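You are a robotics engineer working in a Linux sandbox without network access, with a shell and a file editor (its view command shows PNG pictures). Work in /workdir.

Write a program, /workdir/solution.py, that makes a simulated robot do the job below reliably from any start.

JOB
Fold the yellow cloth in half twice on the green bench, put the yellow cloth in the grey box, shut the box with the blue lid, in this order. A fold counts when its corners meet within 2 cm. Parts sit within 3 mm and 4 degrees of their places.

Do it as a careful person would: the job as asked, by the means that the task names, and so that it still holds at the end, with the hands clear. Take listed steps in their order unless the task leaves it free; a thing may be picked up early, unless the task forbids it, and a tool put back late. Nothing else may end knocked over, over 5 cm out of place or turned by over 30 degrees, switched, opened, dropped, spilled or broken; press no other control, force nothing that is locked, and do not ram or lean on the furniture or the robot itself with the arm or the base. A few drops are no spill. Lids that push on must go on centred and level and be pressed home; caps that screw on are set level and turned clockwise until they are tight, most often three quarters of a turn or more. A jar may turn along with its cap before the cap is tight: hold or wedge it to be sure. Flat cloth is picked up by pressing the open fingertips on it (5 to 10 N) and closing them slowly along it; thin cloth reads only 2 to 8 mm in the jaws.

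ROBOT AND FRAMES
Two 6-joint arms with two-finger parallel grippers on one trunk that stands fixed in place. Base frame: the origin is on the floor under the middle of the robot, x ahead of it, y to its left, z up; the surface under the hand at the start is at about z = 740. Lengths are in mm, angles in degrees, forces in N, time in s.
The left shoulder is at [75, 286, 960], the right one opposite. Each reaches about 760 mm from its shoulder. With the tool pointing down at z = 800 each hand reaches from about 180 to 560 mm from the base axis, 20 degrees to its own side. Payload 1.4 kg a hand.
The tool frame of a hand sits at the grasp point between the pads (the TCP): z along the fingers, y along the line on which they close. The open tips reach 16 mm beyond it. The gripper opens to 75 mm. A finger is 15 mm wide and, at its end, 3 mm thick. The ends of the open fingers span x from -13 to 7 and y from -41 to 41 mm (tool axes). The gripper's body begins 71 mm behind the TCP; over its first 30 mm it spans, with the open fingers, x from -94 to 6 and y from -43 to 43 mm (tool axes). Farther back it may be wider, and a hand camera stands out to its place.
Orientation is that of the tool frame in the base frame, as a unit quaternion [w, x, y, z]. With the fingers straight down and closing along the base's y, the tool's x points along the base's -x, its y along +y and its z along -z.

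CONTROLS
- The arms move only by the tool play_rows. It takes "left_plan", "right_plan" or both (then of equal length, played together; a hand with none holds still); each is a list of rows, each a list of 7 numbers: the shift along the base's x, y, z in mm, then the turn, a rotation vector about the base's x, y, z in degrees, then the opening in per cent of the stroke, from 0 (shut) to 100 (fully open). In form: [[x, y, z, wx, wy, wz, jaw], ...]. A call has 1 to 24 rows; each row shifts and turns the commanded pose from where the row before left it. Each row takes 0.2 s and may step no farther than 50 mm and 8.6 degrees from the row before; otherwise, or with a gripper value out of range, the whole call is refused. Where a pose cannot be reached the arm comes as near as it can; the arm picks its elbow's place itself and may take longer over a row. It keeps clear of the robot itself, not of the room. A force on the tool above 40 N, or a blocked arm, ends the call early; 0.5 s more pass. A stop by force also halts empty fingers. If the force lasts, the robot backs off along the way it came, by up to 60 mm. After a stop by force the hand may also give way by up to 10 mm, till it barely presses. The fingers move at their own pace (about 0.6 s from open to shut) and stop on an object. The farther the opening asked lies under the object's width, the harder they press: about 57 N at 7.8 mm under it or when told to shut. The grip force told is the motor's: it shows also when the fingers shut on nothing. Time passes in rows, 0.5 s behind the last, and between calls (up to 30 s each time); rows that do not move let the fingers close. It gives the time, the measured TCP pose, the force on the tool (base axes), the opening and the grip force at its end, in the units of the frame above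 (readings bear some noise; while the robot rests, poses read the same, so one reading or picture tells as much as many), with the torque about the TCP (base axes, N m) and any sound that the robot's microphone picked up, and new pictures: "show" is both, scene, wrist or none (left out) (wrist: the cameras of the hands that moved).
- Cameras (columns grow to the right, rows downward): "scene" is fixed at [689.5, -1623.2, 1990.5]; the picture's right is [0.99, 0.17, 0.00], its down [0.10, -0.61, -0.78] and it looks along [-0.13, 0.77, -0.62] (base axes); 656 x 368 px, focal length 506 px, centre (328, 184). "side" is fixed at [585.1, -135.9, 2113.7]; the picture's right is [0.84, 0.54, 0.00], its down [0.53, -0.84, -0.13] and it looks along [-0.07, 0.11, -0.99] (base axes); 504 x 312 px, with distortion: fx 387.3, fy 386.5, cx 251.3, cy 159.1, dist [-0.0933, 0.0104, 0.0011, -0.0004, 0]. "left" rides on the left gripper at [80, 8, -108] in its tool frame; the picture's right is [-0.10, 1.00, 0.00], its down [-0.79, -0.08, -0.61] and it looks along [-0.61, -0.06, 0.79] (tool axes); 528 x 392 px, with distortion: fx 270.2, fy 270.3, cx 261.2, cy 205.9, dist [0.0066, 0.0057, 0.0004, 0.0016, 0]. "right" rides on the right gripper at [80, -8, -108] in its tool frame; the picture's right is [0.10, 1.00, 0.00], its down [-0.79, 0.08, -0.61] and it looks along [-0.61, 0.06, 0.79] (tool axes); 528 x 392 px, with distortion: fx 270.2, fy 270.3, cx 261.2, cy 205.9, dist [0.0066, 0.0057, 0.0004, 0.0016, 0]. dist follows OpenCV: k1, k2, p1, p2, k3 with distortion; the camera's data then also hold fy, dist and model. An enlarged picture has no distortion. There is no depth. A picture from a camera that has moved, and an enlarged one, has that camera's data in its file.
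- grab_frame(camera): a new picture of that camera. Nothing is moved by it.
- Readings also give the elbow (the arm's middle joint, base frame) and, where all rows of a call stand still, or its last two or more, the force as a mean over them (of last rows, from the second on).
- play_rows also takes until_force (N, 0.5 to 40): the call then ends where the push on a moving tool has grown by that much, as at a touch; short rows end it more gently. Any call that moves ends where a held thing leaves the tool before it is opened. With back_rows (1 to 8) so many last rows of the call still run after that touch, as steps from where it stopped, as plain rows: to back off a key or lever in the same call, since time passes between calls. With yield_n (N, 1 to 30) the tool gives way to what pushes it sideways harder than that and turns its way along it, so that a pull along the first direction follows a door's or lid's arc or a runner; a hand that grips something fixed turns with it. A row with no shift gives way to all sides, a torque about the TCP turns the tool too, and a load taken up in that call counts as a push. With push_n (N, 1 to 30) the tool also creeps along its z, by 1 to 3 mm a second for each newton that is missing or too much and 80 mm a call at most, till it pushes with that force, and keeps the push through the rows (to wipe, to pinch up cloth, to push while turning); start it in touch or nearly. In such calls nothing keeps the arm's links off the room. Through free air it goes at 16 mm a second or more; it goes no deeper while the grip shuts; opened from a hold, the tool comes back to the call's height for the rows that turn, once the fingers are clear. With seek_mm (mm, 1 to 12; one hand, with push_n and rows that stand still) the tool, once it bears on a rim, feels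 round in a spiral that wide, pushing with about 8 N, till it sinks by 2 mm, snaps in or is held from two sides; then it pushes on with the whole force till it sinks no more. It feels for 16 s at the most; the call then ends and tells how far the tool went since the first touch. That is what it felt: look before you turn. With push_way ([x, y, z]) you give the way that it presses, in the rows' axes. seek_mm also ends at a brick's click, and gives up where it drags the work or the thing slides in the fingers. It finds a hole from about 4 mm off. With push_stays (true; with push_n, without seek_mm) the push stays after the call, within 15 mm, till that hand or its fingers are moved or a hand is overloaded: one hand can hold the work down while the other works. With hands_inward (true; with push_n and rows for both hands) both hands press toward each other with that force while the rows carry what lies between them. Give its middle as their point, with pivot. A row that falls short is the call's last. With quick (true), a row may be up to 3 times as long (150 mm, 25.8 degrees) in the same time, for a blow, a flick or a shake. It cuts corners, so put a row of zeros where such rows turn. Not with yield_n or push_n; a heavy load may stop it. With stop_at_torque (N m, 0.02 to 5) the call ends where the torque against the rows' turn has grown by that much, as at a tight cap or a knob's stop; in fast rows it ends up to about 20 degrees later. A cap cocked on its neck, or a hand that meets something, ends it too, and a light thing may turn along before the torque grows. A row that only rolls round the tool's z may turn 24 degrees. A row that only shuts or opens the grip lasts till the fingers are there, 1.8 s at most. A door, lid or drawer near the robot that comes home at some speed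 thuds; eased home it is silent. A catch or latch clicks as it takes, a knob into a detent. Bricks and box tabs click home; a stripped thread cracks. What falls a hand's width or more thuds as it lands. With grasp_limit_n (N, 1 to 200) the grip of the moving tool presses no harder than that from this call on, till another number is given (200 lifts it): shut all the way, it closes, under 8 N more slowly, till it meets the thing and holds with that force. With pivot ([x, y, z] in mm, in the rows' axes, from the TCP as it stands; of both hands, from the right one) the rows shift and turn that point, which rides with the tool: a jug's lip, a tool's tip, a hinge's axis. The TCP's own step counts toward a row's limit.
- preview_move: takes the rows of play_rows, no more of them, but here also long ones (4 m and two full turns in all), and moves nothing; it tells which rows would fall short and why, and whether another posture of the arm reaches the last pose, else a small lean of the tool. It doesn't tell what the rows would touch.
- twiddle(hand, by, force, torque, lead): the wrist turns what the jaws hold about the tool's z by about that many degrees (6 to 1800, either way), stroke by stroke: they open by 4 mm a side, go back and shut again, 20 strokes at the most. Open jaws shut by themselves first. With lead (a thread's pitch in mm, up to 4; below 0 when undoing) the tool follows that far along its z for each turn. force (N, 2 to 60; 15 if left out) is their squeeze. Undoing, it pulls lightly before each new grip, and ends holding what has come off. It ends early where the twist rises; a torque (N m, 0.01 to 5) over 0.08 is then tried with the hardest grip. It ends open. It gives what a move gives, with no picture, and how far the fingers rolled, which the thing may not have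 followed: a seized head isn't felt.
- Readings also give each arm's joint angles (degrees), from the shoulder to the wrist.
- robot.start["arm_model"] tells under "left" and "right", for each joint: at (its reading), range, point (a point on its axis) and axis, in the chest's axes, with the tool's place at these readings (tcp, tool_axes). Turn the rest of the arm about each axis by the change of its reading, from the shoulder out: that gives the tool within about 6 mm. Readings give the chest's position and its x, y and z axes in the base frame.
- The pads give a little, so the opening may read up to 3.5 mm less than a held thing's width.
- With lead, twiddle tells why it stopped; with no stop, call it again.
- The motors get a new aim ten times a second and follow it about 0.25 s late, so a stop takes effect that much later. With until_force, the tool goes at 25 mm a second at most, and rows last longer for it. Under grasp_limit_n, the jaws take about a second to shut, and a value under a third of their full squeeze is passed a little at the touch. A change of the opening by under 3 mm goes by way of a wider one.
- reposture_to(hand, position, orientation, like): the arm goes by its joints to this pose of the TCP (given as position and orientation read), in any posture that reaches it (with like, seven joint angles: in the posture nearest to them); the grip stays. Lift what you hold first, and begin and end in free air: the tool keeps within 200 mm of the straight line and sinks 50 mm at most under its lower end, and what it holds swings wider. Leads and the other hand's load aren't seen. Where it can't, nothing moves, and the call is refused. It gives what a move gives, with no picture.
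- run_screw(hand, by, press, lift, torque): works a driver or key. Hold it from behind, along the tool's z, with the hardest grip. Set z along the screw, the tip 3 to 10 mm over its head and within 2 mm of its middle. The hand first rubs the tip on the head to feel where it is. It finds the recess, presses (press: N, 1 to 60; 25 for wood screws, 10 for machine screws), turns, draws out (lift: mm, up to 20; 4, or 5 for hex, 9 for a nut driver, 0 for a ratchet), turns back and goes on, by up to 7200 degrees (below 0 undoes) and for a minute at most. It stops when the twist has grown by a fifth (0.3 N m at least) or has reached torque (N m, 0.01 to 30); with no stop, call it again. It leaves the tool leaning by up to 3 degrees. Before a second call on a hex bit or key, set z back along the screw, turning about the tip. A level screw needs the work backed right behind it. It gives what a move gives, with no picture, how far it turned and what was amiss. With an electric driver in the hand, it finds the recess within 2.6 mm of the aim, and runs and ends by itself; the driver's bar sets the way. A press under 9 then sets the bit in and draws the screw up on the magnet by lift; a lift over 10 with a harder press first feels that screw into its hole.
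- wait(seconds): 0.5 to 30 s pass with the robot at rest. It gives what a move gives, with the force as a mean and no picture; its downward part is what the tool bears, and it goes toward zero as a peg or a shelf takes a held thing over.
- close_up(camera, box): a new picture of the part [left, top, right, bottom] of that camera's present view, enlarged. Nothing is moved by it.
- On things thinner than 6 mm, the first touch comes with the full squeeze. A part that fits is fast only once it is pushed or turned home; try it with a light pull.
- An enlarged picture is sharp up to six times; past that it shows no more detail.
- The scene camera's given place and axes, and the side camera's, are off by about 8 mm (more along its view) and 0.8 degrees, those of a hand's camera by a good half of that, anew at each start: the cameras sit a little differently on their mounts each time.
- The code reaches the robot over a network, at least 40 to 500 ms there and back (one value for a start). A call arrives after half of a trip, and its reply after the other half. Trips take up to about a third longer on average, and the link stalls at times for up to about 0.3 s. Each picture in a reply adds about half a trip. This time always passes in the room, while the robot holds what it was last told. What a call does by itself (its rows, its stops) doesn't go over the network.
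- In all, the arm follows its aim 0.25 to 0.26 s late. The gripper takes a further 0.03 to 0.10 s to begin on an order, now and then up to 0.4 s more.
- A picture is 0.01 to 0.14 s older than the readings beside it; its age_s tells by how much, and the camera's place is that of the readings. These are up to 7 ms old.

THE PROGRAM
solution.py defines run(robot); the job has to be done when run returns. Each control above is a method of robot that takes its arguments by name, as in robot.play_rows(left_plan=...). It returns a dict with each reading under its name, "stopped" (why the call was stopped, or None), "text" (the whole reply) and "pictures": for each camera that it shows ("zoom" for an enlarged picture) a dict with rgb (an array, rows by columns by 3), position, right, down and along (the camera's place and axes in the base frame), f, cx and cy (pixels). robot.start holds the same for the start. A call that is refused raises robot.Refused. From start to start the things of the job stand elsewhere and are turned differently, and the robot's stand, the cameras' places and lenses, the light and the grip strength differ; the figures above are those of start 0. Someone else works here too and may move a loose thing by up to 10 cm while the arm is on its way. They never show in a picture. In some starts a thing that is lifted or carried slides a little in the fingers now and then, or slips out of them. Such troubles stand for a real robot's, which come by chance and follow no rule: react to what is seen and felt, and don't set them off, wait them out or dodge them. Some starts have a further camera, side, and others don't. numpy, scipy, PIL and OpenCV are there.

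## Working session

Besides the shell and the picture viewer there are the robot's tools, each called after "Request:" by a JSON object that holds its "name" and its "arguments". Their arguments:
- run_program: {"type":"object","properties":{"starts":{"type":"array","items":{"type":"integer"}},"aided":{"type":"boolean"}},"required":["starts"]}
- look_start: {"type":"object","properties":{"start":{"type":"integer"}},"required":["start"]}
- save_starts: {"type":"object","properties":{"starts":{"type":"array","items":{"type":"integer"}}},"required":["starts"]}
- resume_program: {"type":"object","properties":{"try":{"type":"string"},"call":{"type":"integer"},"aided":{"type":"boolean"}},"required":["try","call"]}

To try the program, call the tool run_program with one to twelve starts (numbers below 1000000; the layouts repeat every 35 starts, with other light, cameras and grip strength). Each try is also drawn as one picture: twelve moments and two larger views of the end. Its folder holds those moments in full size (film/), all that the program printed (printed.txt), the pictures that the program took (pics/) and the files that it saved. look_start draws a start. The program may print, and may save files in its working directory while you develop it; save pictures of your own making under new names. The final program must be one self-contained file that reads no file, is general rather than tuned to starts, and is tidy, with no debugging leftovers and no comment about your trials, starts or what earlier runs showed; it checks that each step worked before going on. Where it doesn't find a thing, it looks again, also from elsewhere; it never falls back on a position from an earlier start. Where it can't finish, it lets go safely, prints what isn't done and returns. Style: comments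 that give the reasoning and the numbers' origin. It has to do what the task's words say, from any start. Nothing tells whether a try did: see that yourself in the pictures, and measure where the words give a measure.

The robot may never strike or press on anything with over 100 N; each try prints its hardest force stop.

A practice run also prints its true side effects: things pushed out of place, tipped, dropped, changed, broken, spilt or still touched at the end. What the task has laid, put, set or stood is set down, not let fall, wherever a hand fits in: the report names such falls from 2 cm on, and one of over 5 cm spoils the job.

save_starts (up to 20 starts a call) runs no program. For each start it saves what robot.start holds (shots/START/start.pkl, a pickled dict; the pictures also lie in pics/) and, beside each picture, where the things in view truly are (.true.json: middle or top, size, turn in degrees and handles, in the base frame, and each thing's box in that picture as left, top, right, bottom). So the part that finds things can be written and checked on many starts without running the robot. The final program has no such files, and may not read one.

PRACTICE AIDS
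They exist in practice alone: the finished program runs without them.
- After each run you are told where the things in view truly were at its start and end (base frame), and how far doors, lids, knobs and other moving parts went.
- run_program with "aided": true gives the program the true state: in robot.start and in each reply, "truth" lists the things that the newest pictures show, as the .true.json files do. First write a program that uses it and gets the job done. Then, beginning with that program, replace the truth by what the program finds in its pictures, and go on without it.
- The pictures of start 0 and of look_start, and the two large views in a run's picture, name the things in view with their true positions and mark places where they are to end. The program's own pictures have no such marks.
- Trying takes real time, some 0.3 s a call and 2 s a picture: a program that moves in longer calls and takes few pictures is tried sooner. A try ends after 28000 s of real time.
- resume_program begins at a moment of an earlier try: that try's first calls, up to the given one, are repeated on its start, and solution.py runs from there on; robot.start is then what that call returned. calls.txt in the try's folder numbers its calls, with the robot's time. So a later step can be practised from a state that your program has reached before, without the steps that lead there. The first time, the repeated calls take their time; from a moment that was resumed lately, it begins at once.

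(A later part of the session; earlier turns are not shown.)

```bash
cd /workdir && cat src/c_cloth.py
```

```text
def pair(rig, middle, angle, span, tilts, lean=0.0):
    across = heading(angle + 90)
    return {arm: (middle + arm.side * span / 2 * across, turn(-lean * across) @ hand_axes(angle - 90 * arm.side, tilt))
            for arm, tilt in zip(rig.arms, tilts)}


def in_reach(poses, spare):
    return all(arm.reaches(tip + 8 * UP + spare * way, rot, 4.0)
               for arm, (tip, rot) in poses.items() for way in (unit((tip - arm.base) * [1, 1, 0]), -AHEAD))


def jaw_steps(opening):
    return list(np.linspace(opening, 0, 2 + int(opening / 6))[1:]) + [0, 0]


def part(rig, poses):
    """Takes the hands up and away from each other."""
    rig.move([raised({arm: (tip + 40 * rot[:, 0] * [1, 1, 0], rot) for arm, (tip, rot) in poses.items()}, 70)], 70)


def unpinch(rig, grips, opening, force):
    rig.press(grips, force)
    rig.hold(list(grips), list(np.linspace(0, opening + 8, 8)[1:]) + [opening + 8])
    rig.move([grips, raised(grips, 30)], 70)
    part(rig, shifted(grips, 30 * UP))


def carry(rig, stations, speed):
    rig.move([eased(poses) for poses in stations], speed)
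    show(rig, "carry", list(stations[0]), stations[-1])  #D
    if min(arm.width for arm in stations[0]) < EMPTY:
        raise Trouble("the cloth slipped out of the fingers")


def sheet_line(sheet):
    left = sheet.facing(heading(90))
    ends = [sheet.on_edge(k) - 12 * sheet.normals[k] for k in (left, (left + 2) % 4)]
    line = ends[0] - ends[1]
    return (ends[0] + ends[1]) / 2 + UP, bearing(line) - 90, np.linalg.norm(line)


def sheet_tilts(rig, middle, angle, span, spare):
    return next((np.array(tilts, float) for tilts in ((15, 15), (24, 15), (15, 24), (24, 24))
                 if in_reach(pair(rig, middle, angle, span, tilts), spare)), None)


def draw_near(rig, sheet):
    """Pulls the cloth by its near edge to where both hands reach the fold line."""
    room, (middle, angle, span) = rig.room(), sheet_line(sheet)
    rim = np.array([sheet.on_edge(k, share) for k in range(4) for share in np.linspace(0, 1, 7)])
    shifts = [np.array([x, y, 0.0]) for x in range(-250, 10, 10) for y in range(-150, 160, 10)]
    shifts.sort(key=lambda shift: math.hypot(shift[0], 2 * shift[1]) + 5 * max(0, 15 - room(rim + shift).min()))
    shift = next((shift for shift in shifts if sheet_tilts(rig, middle + shift, angle, span, 20) is not None), None)
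    if shift is None:
        raise Trouble("the cloth cannot be brought within reach")
    note("draw near", shift)  #D
    near = sheet.facing(-AHEAD)
    poses = {arm: (sheet.on_edge(near, 0.5 - 0.37 * arm.side) - 15 * sheet.normals[near] + UP, hand_axes(0, 25)) for arm in rig.arms}
    rig.travel(raised(poses, 80), 25)
    rig.move([raised(poses, 7)], 70)
    rig.press(poses, 5)
    rig.follow({arm: [arm.order(tip + t * shift, rot, -5 * UP) for t in np.linspace(0.2, 1, 5)] for arm, (tip, rot) in poses.items()}, 50)
    poses = shifted(poses, shift)
    rig.move([poses, raised(poses, 80)], 70)
    rig.places["cloth"] = sheet.middle + shift


def strip_laying(rig, site, angle, span):
    way, across, drop, drag = heading(angle), heading(angle + 90), (rig.size - 38) / 2, P["drag1"]
    end, path = site + way * (drop - rig.size / 4), []
    for back, high, aside, slope, lean in (
            (drop + drag + 10, drop + 15, P["sa"] + P["sb"], P["slope1"], 0), (drop + drag - 5, drop - 8, P["sb"], P["slope1"], 6),
            (drag + 20, 30, 0, 0, 10), (drag, 20, 0, 0, 10), (0, 16, 0, 0, 10)):
        poses = pair(rig, end - back * way + high * UP + aside * across, angle, span, (10, 10), -lean)
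        path.append({arm: (tip - UP * arm.side * slope / 2, turn(UP * toe) @ rot) for (arm, (tip, rot)), toe in zip(poses.items(), P["toes"])})
    return path


def strip_site(rig):
    room, size, sites = rig.room(), rig.size, []
    for angle in P["m"] * np.array([-40, -45, -50]):
        way, across = heading(angle), heading(angle + 90)
        rim = np.array([a * way + b * across for a in (-size / 4 - P["drag1"], -size / 4, 0, size / 4)
                        for b in np.linspace(-size / 2, size / 2, 9)])
        for x in range(380, 510, 10):
            for y in range(-100, 110, 10):
                site = np.array([x, y, rig.bench])
                grips = pair(rig, site + UP, angle + 90 * P["m"], size / 2 - 15, (P["near"], P["far"])[::P["m"]])
                if rig.gap(hull([grips], STROKE)) > 15 and in_reach(grips, 12):
                    cost = (1.5 * max(0, 12 - room(site + rim[9:]).min()) + 2 * max(0, 12 - rig.gap(site + rim))
                            + 0.5 * abs(abs(angle) - 45) + 0.1 * math.hypot(x - 410, y - 10))
                    sites.append((cost, site, angle))
    plans = []
    for cost, site, angle in sorted(sites, key=lambda choice: choice[0])[:60]:
        path = strip_laying(rig, site, angle, size - 16)
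        cost += 0.5 * max(arm.ease(*pose)[1] for poses in path[::4] for arm, pose in poses.items())
        plans.append((cost, site, angle, path))
    for cost, site, angle, path in sorted(plans, key=lambda plan: plan[0])[:30]:
        path = [eased(poses) for poses in path + [shifted(path[-1], 30 * heading(angle) - 10 * UP)]]
        if cost < np.inf and rig.gap(hull(path, 30)) > 12 and rig.allows(path):
            note("strip site", cost, site, angle)  #D
            return site, angle
    raise Trouble("there is no room to lay the cloth")


def reaches_from(rig, arm, inward, way):
    start = arm.tip() * [1, 1, 0] + UP * (rig.bench + 2) + inward
    view = rig.look(arm)
    return [extent(view, start, sign * way) for sign in (-1, 1)]


def fold_sheet(rig, sheet):
    middle, angle, span = sheet_line(sheet)
    tilts, opening = sheet_tilts(rig, middle, angle, span, 4), P["open1"]
    if tilts is None:
        draw_near(rig, sheet)
        return
    rig.travel(raised(pair(rig, middle, angle, span + 40, tilts), 100), opening)
    site, final = strip_site(rig)
    views = [rig.look(arm) for arm in rig.arms]
    if not lies_still(views, sheet):
        raise Trouble("the cloth has been moved")
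    sheet = trace_sheet(views, rig.bench, 1.5, sheet.corners)
    middle, angle, span = sheet_line(sheet)
    grips = pair(rig, middle, angle, span, tilts)
    grips = {arm: (tip + off * heading(angle), rot) for (arm, (tip, rot)), off in zip(grips.items(), P["offs"])}
    rig.move([raised(grips, 60), shifted(grips, 7 * UP)], 80)
    rig.settle(shifted(grips, 7 * UP))
    if not lies_still([rig.look(arm) for arm in rig.arms], sheet):
        raise Trouble("the cloth has been moved")
    rig.press(grips, 7)
    rig.hold(rig.arms, jaw_steps(opening))
    flaps = [length for arm in rig.arms for length in reaches_from(rig, arm, -14 * arm.side * heading(angle + 90), heading(angle))]
    note("extent", flaps, [arm.width for arm in rig.arms])  #D
    if not all(EMPTY < arm.width < 10 for arm in rig.arms):
        unpinch(rig, grips, opening, 7)
        raise Trouble("the fingers did not get the cloth")
    for arm in rig.arms:
        arm.trim = np.zeros(6)
    rig.move([grips], 80)
    span += 8
    path = strip_laying(rig, site, final, span)
    over = np.mean([tip for tip, _ in path[0].values()], axis=0)
    top = over[2] - middle[2]
    carry(rig, [pair(rig, middle + high * UP, angle, span, tilts) for high in (15, 60, 100, top)], 70)
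    start = middle + top * UP
    carry(rig, [pair(rig, start + t * (over - start) + 35 * math.sin(math.pi * t) ** 0.5 * UP, angle + t * (final - angle),
                     span, tilts + t * (10 - tilts)) for t in (0.15, 0.5, 0.85)] + [path[0]], 90)
    rig.places["cloth"] = site
    carry(rig, path[1:], 50)
    way, jaws = heading(final), [5, 10, 16, 24, 30]
    track = [eased(shifted(path[-1], way * jaw / 2)) for jaw in jaws]
    rig.play({arm: [arm.order(*poses[arm]) for poses in track] for arm in rig.arms}, jaws)
    end = shifted(path[-1], way * (15 + P["push"]) - P["down"] * UP)
    rig.move([eased(end), raised(end, 22), raised(end, 70)], 60)


def packet_laying(rig, site, span):
    drop, drag = (rig.size - P["open2"]) / 2, P["drag"]
    end, path = site - AHEAD * (drop - rig.size / 4), []
    for back, high, aside, lean, slope in (
            (drop + drag + 10, drop + 12, P["diag"], 22, 0), (drop + drag - 30, drop - 14, P["diag"], 26, P["slope"]),
            (drag - 5, 34, 0, 45, P["slope"]), (drag - 30, 22, 0, 45, 0), (0, 16, 0, 45, 0)):
        poses = pair(rig, end + [back, P["m"] * aside, high], P["twist"] * (high > 50), span - P["slack"], (24, 24), lean)
        path.append({arm: (tip - UP * arm.side * slope / 2, turn(UP * toe) @ rot) for (arm, (tip, rot)), toe in zip(poses.items(), P["toes2"])})
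    return path


def packet_site(rig):
    room, box, quarter = rig.room(), rig.places["box"], rig.size / 4
    rim = np.array([[a, b, 0] for a in (-quarter, 0, quarter, quarter + P["drag"]) for b in (-quarter, 0, quarter + 10)])
    wanted = np.array([np.clip(box[0][0], 440, 460), max(-30, box[0][1] + BOX.half + quarter + 150), rig.bench])
    sites = [wanted + [x, y, 0] for x in range(-30, 40, 10) for y in range(-40, 70, 10)]
    sites.sort(key=lambda site: 3 * max(0, 20 - room(site + rim).min()) + np.linalg.norm(site - wanted))
    for site in sites[:30]:
        path = [eased(poses) for poses in packet_laying(rig, site, 2 * quarter - 30)]
        if rig.gap(hull(path, 30)) > 10 and rig.allows(path):
            note("packet site", site, site - wanted)  #D
            return site
    raise Trouble("there is no room to lay the cloth")


def strip_ends(rig, strip):
    """The middles of the strip's open edge (left hand) and of its spine (right hand), and the way between them."""
    near = strip.facing(heading(135 * P["m"]))
    out = unit(strip.normals[near] - strip.normals[near - 2])
    centre = (strip.on_edge((near + 1) % 4) + strip.on_edge((near + 3) % 4)) / 2
    return {arm: centre + out * ((strip.on_edge(k % 4) - centre) @ out) for arm, k in zip(rig.arms[::P["m"]], (near, near + 2))}, out


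def strip_grips(rig, ends, insets, high, tilts=(30, 12)):
    edge, spine = ends.values()
    out, m = unit(edge - spine), P["m"]
    a, b = edge - insets[0] * out, spine + insets[1] * out
    return eased(pair(rig, (a + b) / 2 + high * UP + P["along"] * np.cross(m * out, UP), bearing(m * out) - 90 + m * P["skew"], (a - b) @ out, tilts[::m]))


def pinch_strip(rig, ends, out):
    left, right = ends
    near = strip_grips(rig, ends, (-6, -4), 26)
    rig.move([near], 80)
    rig.settle(near, 2)
    for arm, inward in zip(ends, (-out, out)):
        shift = edge_shift(rig.look(arm), ends[arm], inward, 40, 1)
        note("edge again", arm.name, shift)  #D
        if shift is None:
            raise Trouble("the cloth has been moved")
        ends[arm] = ends[arm] + shift * inward
    insets = P["i"], P["si"]
    grips = strip_grips(rig, ends, insets, 1)
    rig.move([shifted(grips, 9 * UP)], 60)
    rig.settle(shifted(grips, 9 * UP))
    rig.press({left: grips[left]}, P["f"])
    rig.press({right: grips[right]}, P["force"])
    rig.hold([right], jaw_steps(STROKE))
    right.trim = np.zeros(6)
    span = np.linalg.norm(grips[left][0] - grips[right][0])
    slack = span - math.sqrt(span ** 2 - (STROKE / 2) ** 2 - P["h"] ** 2)
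    rig.move([{right: strip_grips(rig, ends, (0, P["si"] + inward), high, (30, tilt))[right]}
              for inward, high, tilt in ((3, 1, 14), (slack, P["h"], 24))], 40)
    tz(rig, left, ends[left] + 8 * UP, 50)  #D
    rig.hold([left], jaw_steps(STROKE))
    tz(rig, left, left.tip() + 15 * out, 50); note("yaws", [round(wrap(bearing(grips[a][1][:, 1]) - bearing(out) - 90, 180), 1) for a in rig.arms], round(bearing(out)))  #D
    left.trim = np.zeros(6)
    flaps = [length for length in reaches_from(rig, left, -30 * out, np.cross(P["m"] * out, UP)) if length is not None]
    note("extents", flaps, left.width, right.width)  #D
    if not (2.6 < left.width < 14 and 2.1 < right.width < 14 and max(flaps, default=0) < rig.size / 2 - 21):
        unpinch(rig, grips, STROKE, P["force"])
        raise Trouble("the fingers did not get both layers")
    rig.move([{left: grips[left]}], 40)
    return grips


def fold_strip(rig, strip):
    if rig.places["box"] is None:
        locate(rig, BOX, rig.right)
    ends, out = strip_ends(rig, strip)
    rig.travel(strip_grips(rig, ends, (-10, -10), 70), STROKE)
    site = packet_site(rig)
    a, b = (tip for tip, _ in pinch_strip(rig, ends, out).values())
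    middle, angle, span = (a + b) / 2, bearing(P["m"] * out) - 90, np.linalg.norm(a - b)
    path = packet_laying(rig, site, span)
    over = np.mean([tip for tip, _ in path[0].values()], axis=0)
    top = over[2] - middle[2]
    carry(rig, [pair(rig, middle + high * UP, angle, span, tilts) for high, tilts in ((30, (30, 22)[::P["m"]]), (60, (24, 24)), (100, (24, 24)), (top, (24, 24)))], 70)
    start = middle + top * UP
    carry(rig, [pair(rig, start + t * (over - start) + 25 * math.sin(math.pi * t) ** 0.5 * UP, (1 - t) * angle, span, (24, 24), t * 22)
                for t in (0.15, 0.5, 0.85)] + [path[0]], 90)
    rig.places["cloth"] = site
    carry(rig, path[1:], 50)
    path = relays(rig, site, span, path)  #D
    rig.hold(rig.arms, [5, 10, 16, 16])
    backs, jaws = (5, 12, 20, 28, 36, 44, 50, 50), (18, 22, 28, 36, 44, 52, 56, 56)
    track = [eased({arm: (tip - back * rot[:, 2], rot) for arm, (tip, rot) in eased(path[-1]).items()}) for back in backs]
    rig.play({arm: [arm.order(*poses[arm]) for poses in track] for arm in rig.arms}, jaws)
    part(rig, track[-1])


def folds(rig, sheet):
    """How often the cloth is halved, by the lengths of its outline."""
    sides = sorted((sheet.lengths[:2] + sheet.lengths[2:]) / 2 / rig.size)
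    if not all(0.4 < side < 0.6 or side > 0.85 for side in sides):
        raise Trouble("the cloth lies crumpled")
    return sum(side < 0.6 for side in sides)


def fold(rig):
    sheet = survey(rig) if rig.size is None else inspect(rig)
    count = folds(rig, sheet)
    stage(rig, count, sheet)  #D
    if count < 2:
        (fold_sheet, fold_strip)[count](rig, sheet)
    return count == 2


def loose_corner(view, corner, way):
    """Where the outermost of the two loose edges meet."""
    seen = view.on_level(view.cloth_border(1), corner[2] + 2) - corner
    seen = seen[np.linalg.norm(seen, axis=1) < 50]
    if len(seen) < 40:
        raise Trouble("the cloth has been moved")
    return corner + sum(np.percentile(seen @ side, 97) * side for side in (heading(way - 45), heading(way + 45)))


def find_grip(rig, packet):
    arm = rig.right
    k = int(np.argmax((packet.corners - packet.middle) @ heading(45 * P["m"])))
    way = bearing(packet.normals[k] + packet.normals[k - 1])
    above = {arm: (packet.corners[k] - P["depth"] * heading(way) + 35 * UP, hand_axes(way, 8))}
    rig.travel({**raised(above, 35), rig.left: rig.home(rig.left)}, STROKE)
    rig.move([eased(above)], 70)
    rig.settle(eased(above), 2)
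    corner = loose_corner(rig.look(arm), packet.corners[k], way)
    note("corner", way, corner - packet.corners[k], arm.ease(above[arm][0] - 35 * UP, above[arm][1])[1])  #D
    return corner - P["depth"] * heading(way), way


def gather(rig, grip, way):
    """Sweeps the corner's layers together from both sides, farther in each time till all four are held."""
    arm = rig.right
    grips = eased({arm: (grip, hand_axes(way, 8))})
    rig.move([shifted(grips, 35 * UP), shifted(grips, 9 * UP)], 60, STROKE)
    rig.settle(shifted(grips, 9 * UP))
    for step in P["steps"]:
        if step:
            rig.hold([arm], [15, 30, 45, 60, STROKE, STROKE])
            grips = shifted(grips, -step * heading(way))
            rig.move([shifted(grips, 2 * UP)], 30)
            rig.settle(shifted(grips, 2 * UP))
        rig.press(grips, 6)
        ez(rig, arm)  #D
        rig.hold([arm], list(np.linspace(STROKE, 0, 20)[1:]) + [0, 0])
        arm.trim = np.zeros(6)
        rig.move([grips], 60)
        note("gather", arm.width)  #D
        if arm.width > P["all4"]:
            break
    return grips


def square_up(rig, packet):
    arm = rig.right
    grip, way = find_grip(rig, packet)
    grips = gather(rig, grip, way)
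    rig.hold([arm], [8, 16, 24, 32, 40, 40])
    rig.move([raised(grips, 40), raised(grips, 80)], 60)
    return grips[arm][0], way


def pack(rig, grip, way):
    arm, box = rig.right, rig.places["box"]
    grip = gather(rig, grip, way)[arm][0]
    final = -45 + wrap(bearing(box[1][:, 0]), 90)
    middle = box[0] * [1, 1, 0] + rig.bench * UP
    path = [{arm: (middle + along * heading(final) + high * UP, hand_axes(final, 18 if high > 100 else 22))} for along, high in (
        (-200, 170), (-172, 110), (-135, 72), (-60, P["cross"]), (20, P["cross"] - 10), (P["end"] - 27, 25), (P["end"], 12))]
    rise = [grip + up * UP - 0.3 * min(up, 160) * heading(way) for up in (15, 110, 170)]
    over = path[0][arm][0]
    carry(rig, [{arm: (place, hand_axes(way, tilt))} for place, tilt in zip(rise, (8, 18, 18))], 70)
    carry(rig, [{arm: (rise[-1] + t * (over - rise[-1]), hand_axes(way + t * (final - way), 18))} for t in (0.25, 0.5, 0.75, 1)], 90)
    carry(rig, path[1:4], 50)
    carry(rig, path[4:], 50)
    rig.hold([arm], [8, 14, 20, 26, 32, 32])
    rig.move([raised(path[-1], 40), raised(path[-1], 80)], 60)


def tuck(rig, box, over):
    """Draws cloth that lies over the rim in, with a fingertip on the cloth inside."""
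    arm = rig.right
    side = box[1] @ np.r_[np.clip(over[:2], -52, 52), 0]
    start = {arm: ((box[0] + side) * [1, 1, 0] + UP * (rig.bench + 10), hand_axes(0, 15))}
    end = shifted(start, -30 * unit(side))
    rig.travel(raised(start, 90), 0)
    rig.move([eased(start)], 50)
    rig.follow({arm: [arm.order(*eased(poses)[arm], -4 * UP) for poses in (start, end)]}, 30)
    rig.move([raised(end, 10), raised(end, 90)], 60)


def stow(rig):
    box, view = locate(rig, BOX, rig.right)
    rows, columns = np.nonzero(ndimage.binary_opening(view.yellow, iterations=2))
    seen = (view.on_level(np.c_[columns, rows], box[0][2]) - box[0]) @ box[1]
    out = np.abs(seen[:, :2]).max(axis=1) - BOX.half
    note("in box", (out < -3).sum(), ((out > -3) & (out < 40)).sum(), out[out < 40].max() if (out < 40).any() else None)  #D
    if (out < -3).sum() < 2000:
        packet = inspect(rig)
        grip, way = square_up(rig, packet)
        stage(rig, 3, (grip, way))  #D
        pack(rig, grip, way)
        stage(rig, 4, None)  #D
        return False
    over = seen[(out > -3) & (out < 40)]
    if len(over) > 15:
        tuck(rig, box, over.mean(axis=0))
    return len(over) <= 15
```

```bash
cd /workdir && cat src/d_lid.py; cat dev/wrap.py
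```

```text
def knob_grip(lid, yaw, tilt):
    rot = turn(np.degrees(np.cross(UP, lid[1][:, 2]))) @ hand_axes(yaw, tilt)
    return lid[0] + 14.5 * lid[1][:, 2] + rot @ (TIP - [-1, 0, 7]), rot


def carried(grip, lid, goal):
    """The hand pose that brings the lid, held with this grip, to the goal."""
    change = goal[1] @ lid[1].T
    return goal[0] + change @ (grip[0] - lid[0]), change @ grip[1]


def plan_lid(arm, lid, goal, aligned):
    best = np.inf, None, None
    own = wrap(bearing(lid[1][:, 0]), 90)
    for yaw in (own + np.arange(-90, 91, 90) if aligned else np.arange(-90, 91, 15)):
        for tilt in range(5, 30 if aligned else 55, 5):
            grip = knob_grip(lid, yaw, tilt)
            for quarter in range(4):
                end = goal[0], turn(UP * 90 * quarter) @ goal[1]
                twist = abs(wrap(bearing(end[1][:, 0]) - bearing(lid[1][:, 0])))
                cost = tilt + 0.1 * twist + 0.1 * abs(yaw)
                poses = grip, carried(grip, lid, end)
                if cost < best[0] and all(arm.reaches(tip + UP * high, rot, 8.0 if tilt < 35 else 4.0)
                                          for tip, rot in poses for high in (0, 65 if aligned else 35)):
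                    best = cost, (yaw, tilt), end
    return best[1:]


def take_lid(rig, arm, lid, yaw, tilt):
    grip = {arm: knob_grip(lid, yaw, tilt)}
    rig.travel(raised(grip, 90), 55)
    rig.move([shifted(grip, 35 * UP)], 70)
    lid, sides = trace_slab([rig.look(arm)], LID, lid, [5, 5, 1, 0.3, 0.3, 3])
    if sides < 2:
        raise Trouble("the lid has been moved")
    grip = {arm: knob_grip(lid, yaw, tilt)}
    rig.move([shifted(grip, 3 * UP)], 50)
    rig.settle(grip, 1.5)
    rig.hold([arm], [40, 30, 20, 10, 10])
    show(rig, "knob", [arm], grip)  #D
    if not 15 < arm.width < 35:
        raise Trouble("the fingers missed the knob")
    in_hand = (arm.tip(), arm.pose()[1]), lid
    arm.trim = np.zeros(6)
    rig.move([shifted(grip, 20 * UP)], 40)
    return lid_in_hand(rig, arm, in_hand)


def lid_in_hand(rig, arm, in_hand):
    """Where the held lid is now; gives the hand's pose and the lid's."""
    if not 15 < arm.width < 35:
        raise Trouble("the lid slipped out of the fingers")
    hand = arm.tip(), arm.pose()[1]
    view = rig.look(arm)
    keep(view.rgb, "held"); note("expect", carried(in_hand[1], in_hand[0], hand)[0], arm.width)  #D
    lid, sides = trace_slab([view], LID, carried(in_hand[1], in_hand[0], hand), [3, 3, 1.5, 1, 1, 3])
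    return hand, lid


def release_lid(rig, arm):
    rig.hold([arm], [28, 34, 42, 50, 50])
    arm.trim = np.zeros(6)
    hand = {arm: (arm.tip(), arm.pose()[1])}
    rig.move([raised(hand, 40), raised(hand, 90)], 70)


def relay(rig, arm, lid):
    room = rig.room()
    rim = np.array([[a, b, 0] for a in (-1, 0, 1) for b in (-1, 0, 1)]) * LID.half
    sites = [np.array([x, y, rig.bench + LID.top]) for x in range(340, 500, 10) for y in range(-80, 90, 10)]
    site = min(sites, key=lambda site: 3 * max(0, 25 - room(site + rim).min()) + math.hypot(site[0] - 400, site[1]))
    grip, goal = plan_lid(arm, lid, (site, np.eye(3)), False)
    note("relay", site, grip)  #D
    if grip is None:
        raise Trouble("the lid is out of reach")
    hand, lid = take_lid(rig, arm, lid, *grip)
    over = np.r_[goal[0][:2], max(lid[0][2], goal[0][2] + 14)], goal[1]
    rig.places["lid"] = goal
    rig.move([{arm: carried(hand, lid, between(lid, over, t))} for t in (0.25, 0.5, 0.75, 1)], 100)
    hand, lid = lid_in_hand(rig, arm, (hand, lid))
    poses = {arm: carried(hand, lid, goal)}
    rig.move([shifted(poses, 3 * UP)], 40)
    rig.press(poses, 3)
    show(rig, "set", [arm], poses)  #D
    rig.move([poses], 40)
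    release_lid(rig, arm)


def put_on(rig, lid, grip, goal):
    arm = rig.right
    hand, lid = take_lid(rig, arm, lid, *grip)
    over = goal[0] + 16 * UP, goal[1]
    high = np.r_[lid[0][:2], max(lid[0][2], over[0][2])], lid[1]
    rig.move([{arm: carried(hand, lid, high)}], 60)
    rig.places["lid"] = goal
    rig.move([{arm: carried(hand, lid, between(high, over, t))} for t in (0.25, 0.5, 0.75, 1)], 100)
    hand, lid = lid_in_hand(rig, arm, (hand, lid))
    poses = {arm: carried(hand, lid, goal)}
    rig.move([shifted(poses, 10 * UP)], 30)
    rig.settle(shifted(poses, 10 * UP), 0.7)
    truth(rig, "above")  #D
    rig.press(poses, 5)
    show(rig, "seat", [arm], poses); truth(rig, "seat")  #D
    rig.press(poses, 12)
    show(rig, "home", [arm], poses); truth(rig, "home")  #D
    rig.move([poses], 40)
    release_lid(rig, arm)


def seat_miss(lid, box):
    """How far the lid is from its seat: sideways and in height (mm), turned and tipped (degrees)."""
    miss = lid[0] - box[0] - UP * LID.depth
    return (math.hypot(*miss[:2]), abs(miss[2]), abs(wrap(bearing(lid[1][:, 0]) - bearing(box[1][:, 0]), 90)),
            math.degrees(math.acos(min(1.0, lid[1][2, 2]))))


def shut(rig):
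    guess, box = rig.places["lid"], rig.places["box"]
    arm = rig.left if guess is None or guess[0][1] > 110 else rig.right
    rig.travel({other: rig.home(other) for other in rig.arms if other is not arm})
    lid = locate(rig, LID, arm, None if guess is None else guess[0][2])[0]
    note("seat miss", np.round(seat_miss(lid, box), 1))  #D
    if np.all(np.array(seat_miss(lid, box)) < [3, 3, 2, 1.5]):
        return True
    grip = None
    if arm is rig.right and lid[0][2] < rig.bench + LID.top + 5:
        box = locate(rig, BOX, arm)[0]
        grip, goal = plan_lid(arm, lid, (box[0] + UP * LID.depth, box[1]), True)
        note("put on", grip)  #D
    if grip is None:
        relay(rig, arm, lid)
    else:
        put_on(rig, lid, grip, goal)
    return False


def let_go(rig):
    """Sets down whatever the hands hold, opens them and takes them clear."""
    holding = [arm for arm in rig.arms if arm.width > max(EMPTY, arm.jaw + 1)]
    for arm in rig.arms:
        arm.trim = np.zeros(6)
    if holding:
        drop = max(0.0, min(arm.tip()[2] for arm in holding) - rig.bench - 12)
        rig.follow({arm: [(arm.command[0] - drop * UP, arm.command[1])] for arm in holding}, 40, until_force=15)
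    for arm in rig.arms:
        rig.hold([arm], [max(arm.width, jaw) for jaw in (10, 20, 30, 40, 45, 45)])
    lift = {arm: max(0.0, rig.bench + 110 - arm.tip()[2]) * UP for arm in rig.arms}
    rig.follow({arm: [(arm.command[0] + lift[arm] + [0, aside * arm.side, 0], arm.command[1]) for aside in (0, 50)] for arm in rig.arms}, 70)


def persist(rig, step, rounds):
    """Each round of a step looks first, and says so if it finds its work done; else it acts."""
    for _ in range(rounds):
        try:
            if step(rig):
                return True
        except (Trouble, rig.robot.Refused) as trouble:
            print(f"{step.__name__}: {trouble}")
            note("TROUBLE", step.__name__, trouble)  #D
            let_go(rig)
    return False


def run(robot):
    rig = Rig(robot)
    setup(rig)  #D
    steps = [(fold, 8, "fold the cloth in half twice"), (stow, 6, "put the cloth in the box"), (shut, 10, "shut the box")]
    while steps and persist(rig, *steps[0][:2]):
        steps.pop(0)
    rig.travel({arm: rig.home(arm) for arm in rig.arms})
    print("Not done: " + "; ".join(step[2] for step in steps) if steps else "Done.")
    note("END", len(steps))  #D

_run=run
def run(robot):
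    import traceback
    try: _run(robot)
    except Done: pass
    except BaseException as e: note('TROUBLE crash',repr(e),[f'{f.name}:{f.lineno}' for f in traceback.extract_tb(e.__traceback__)][1:])
```

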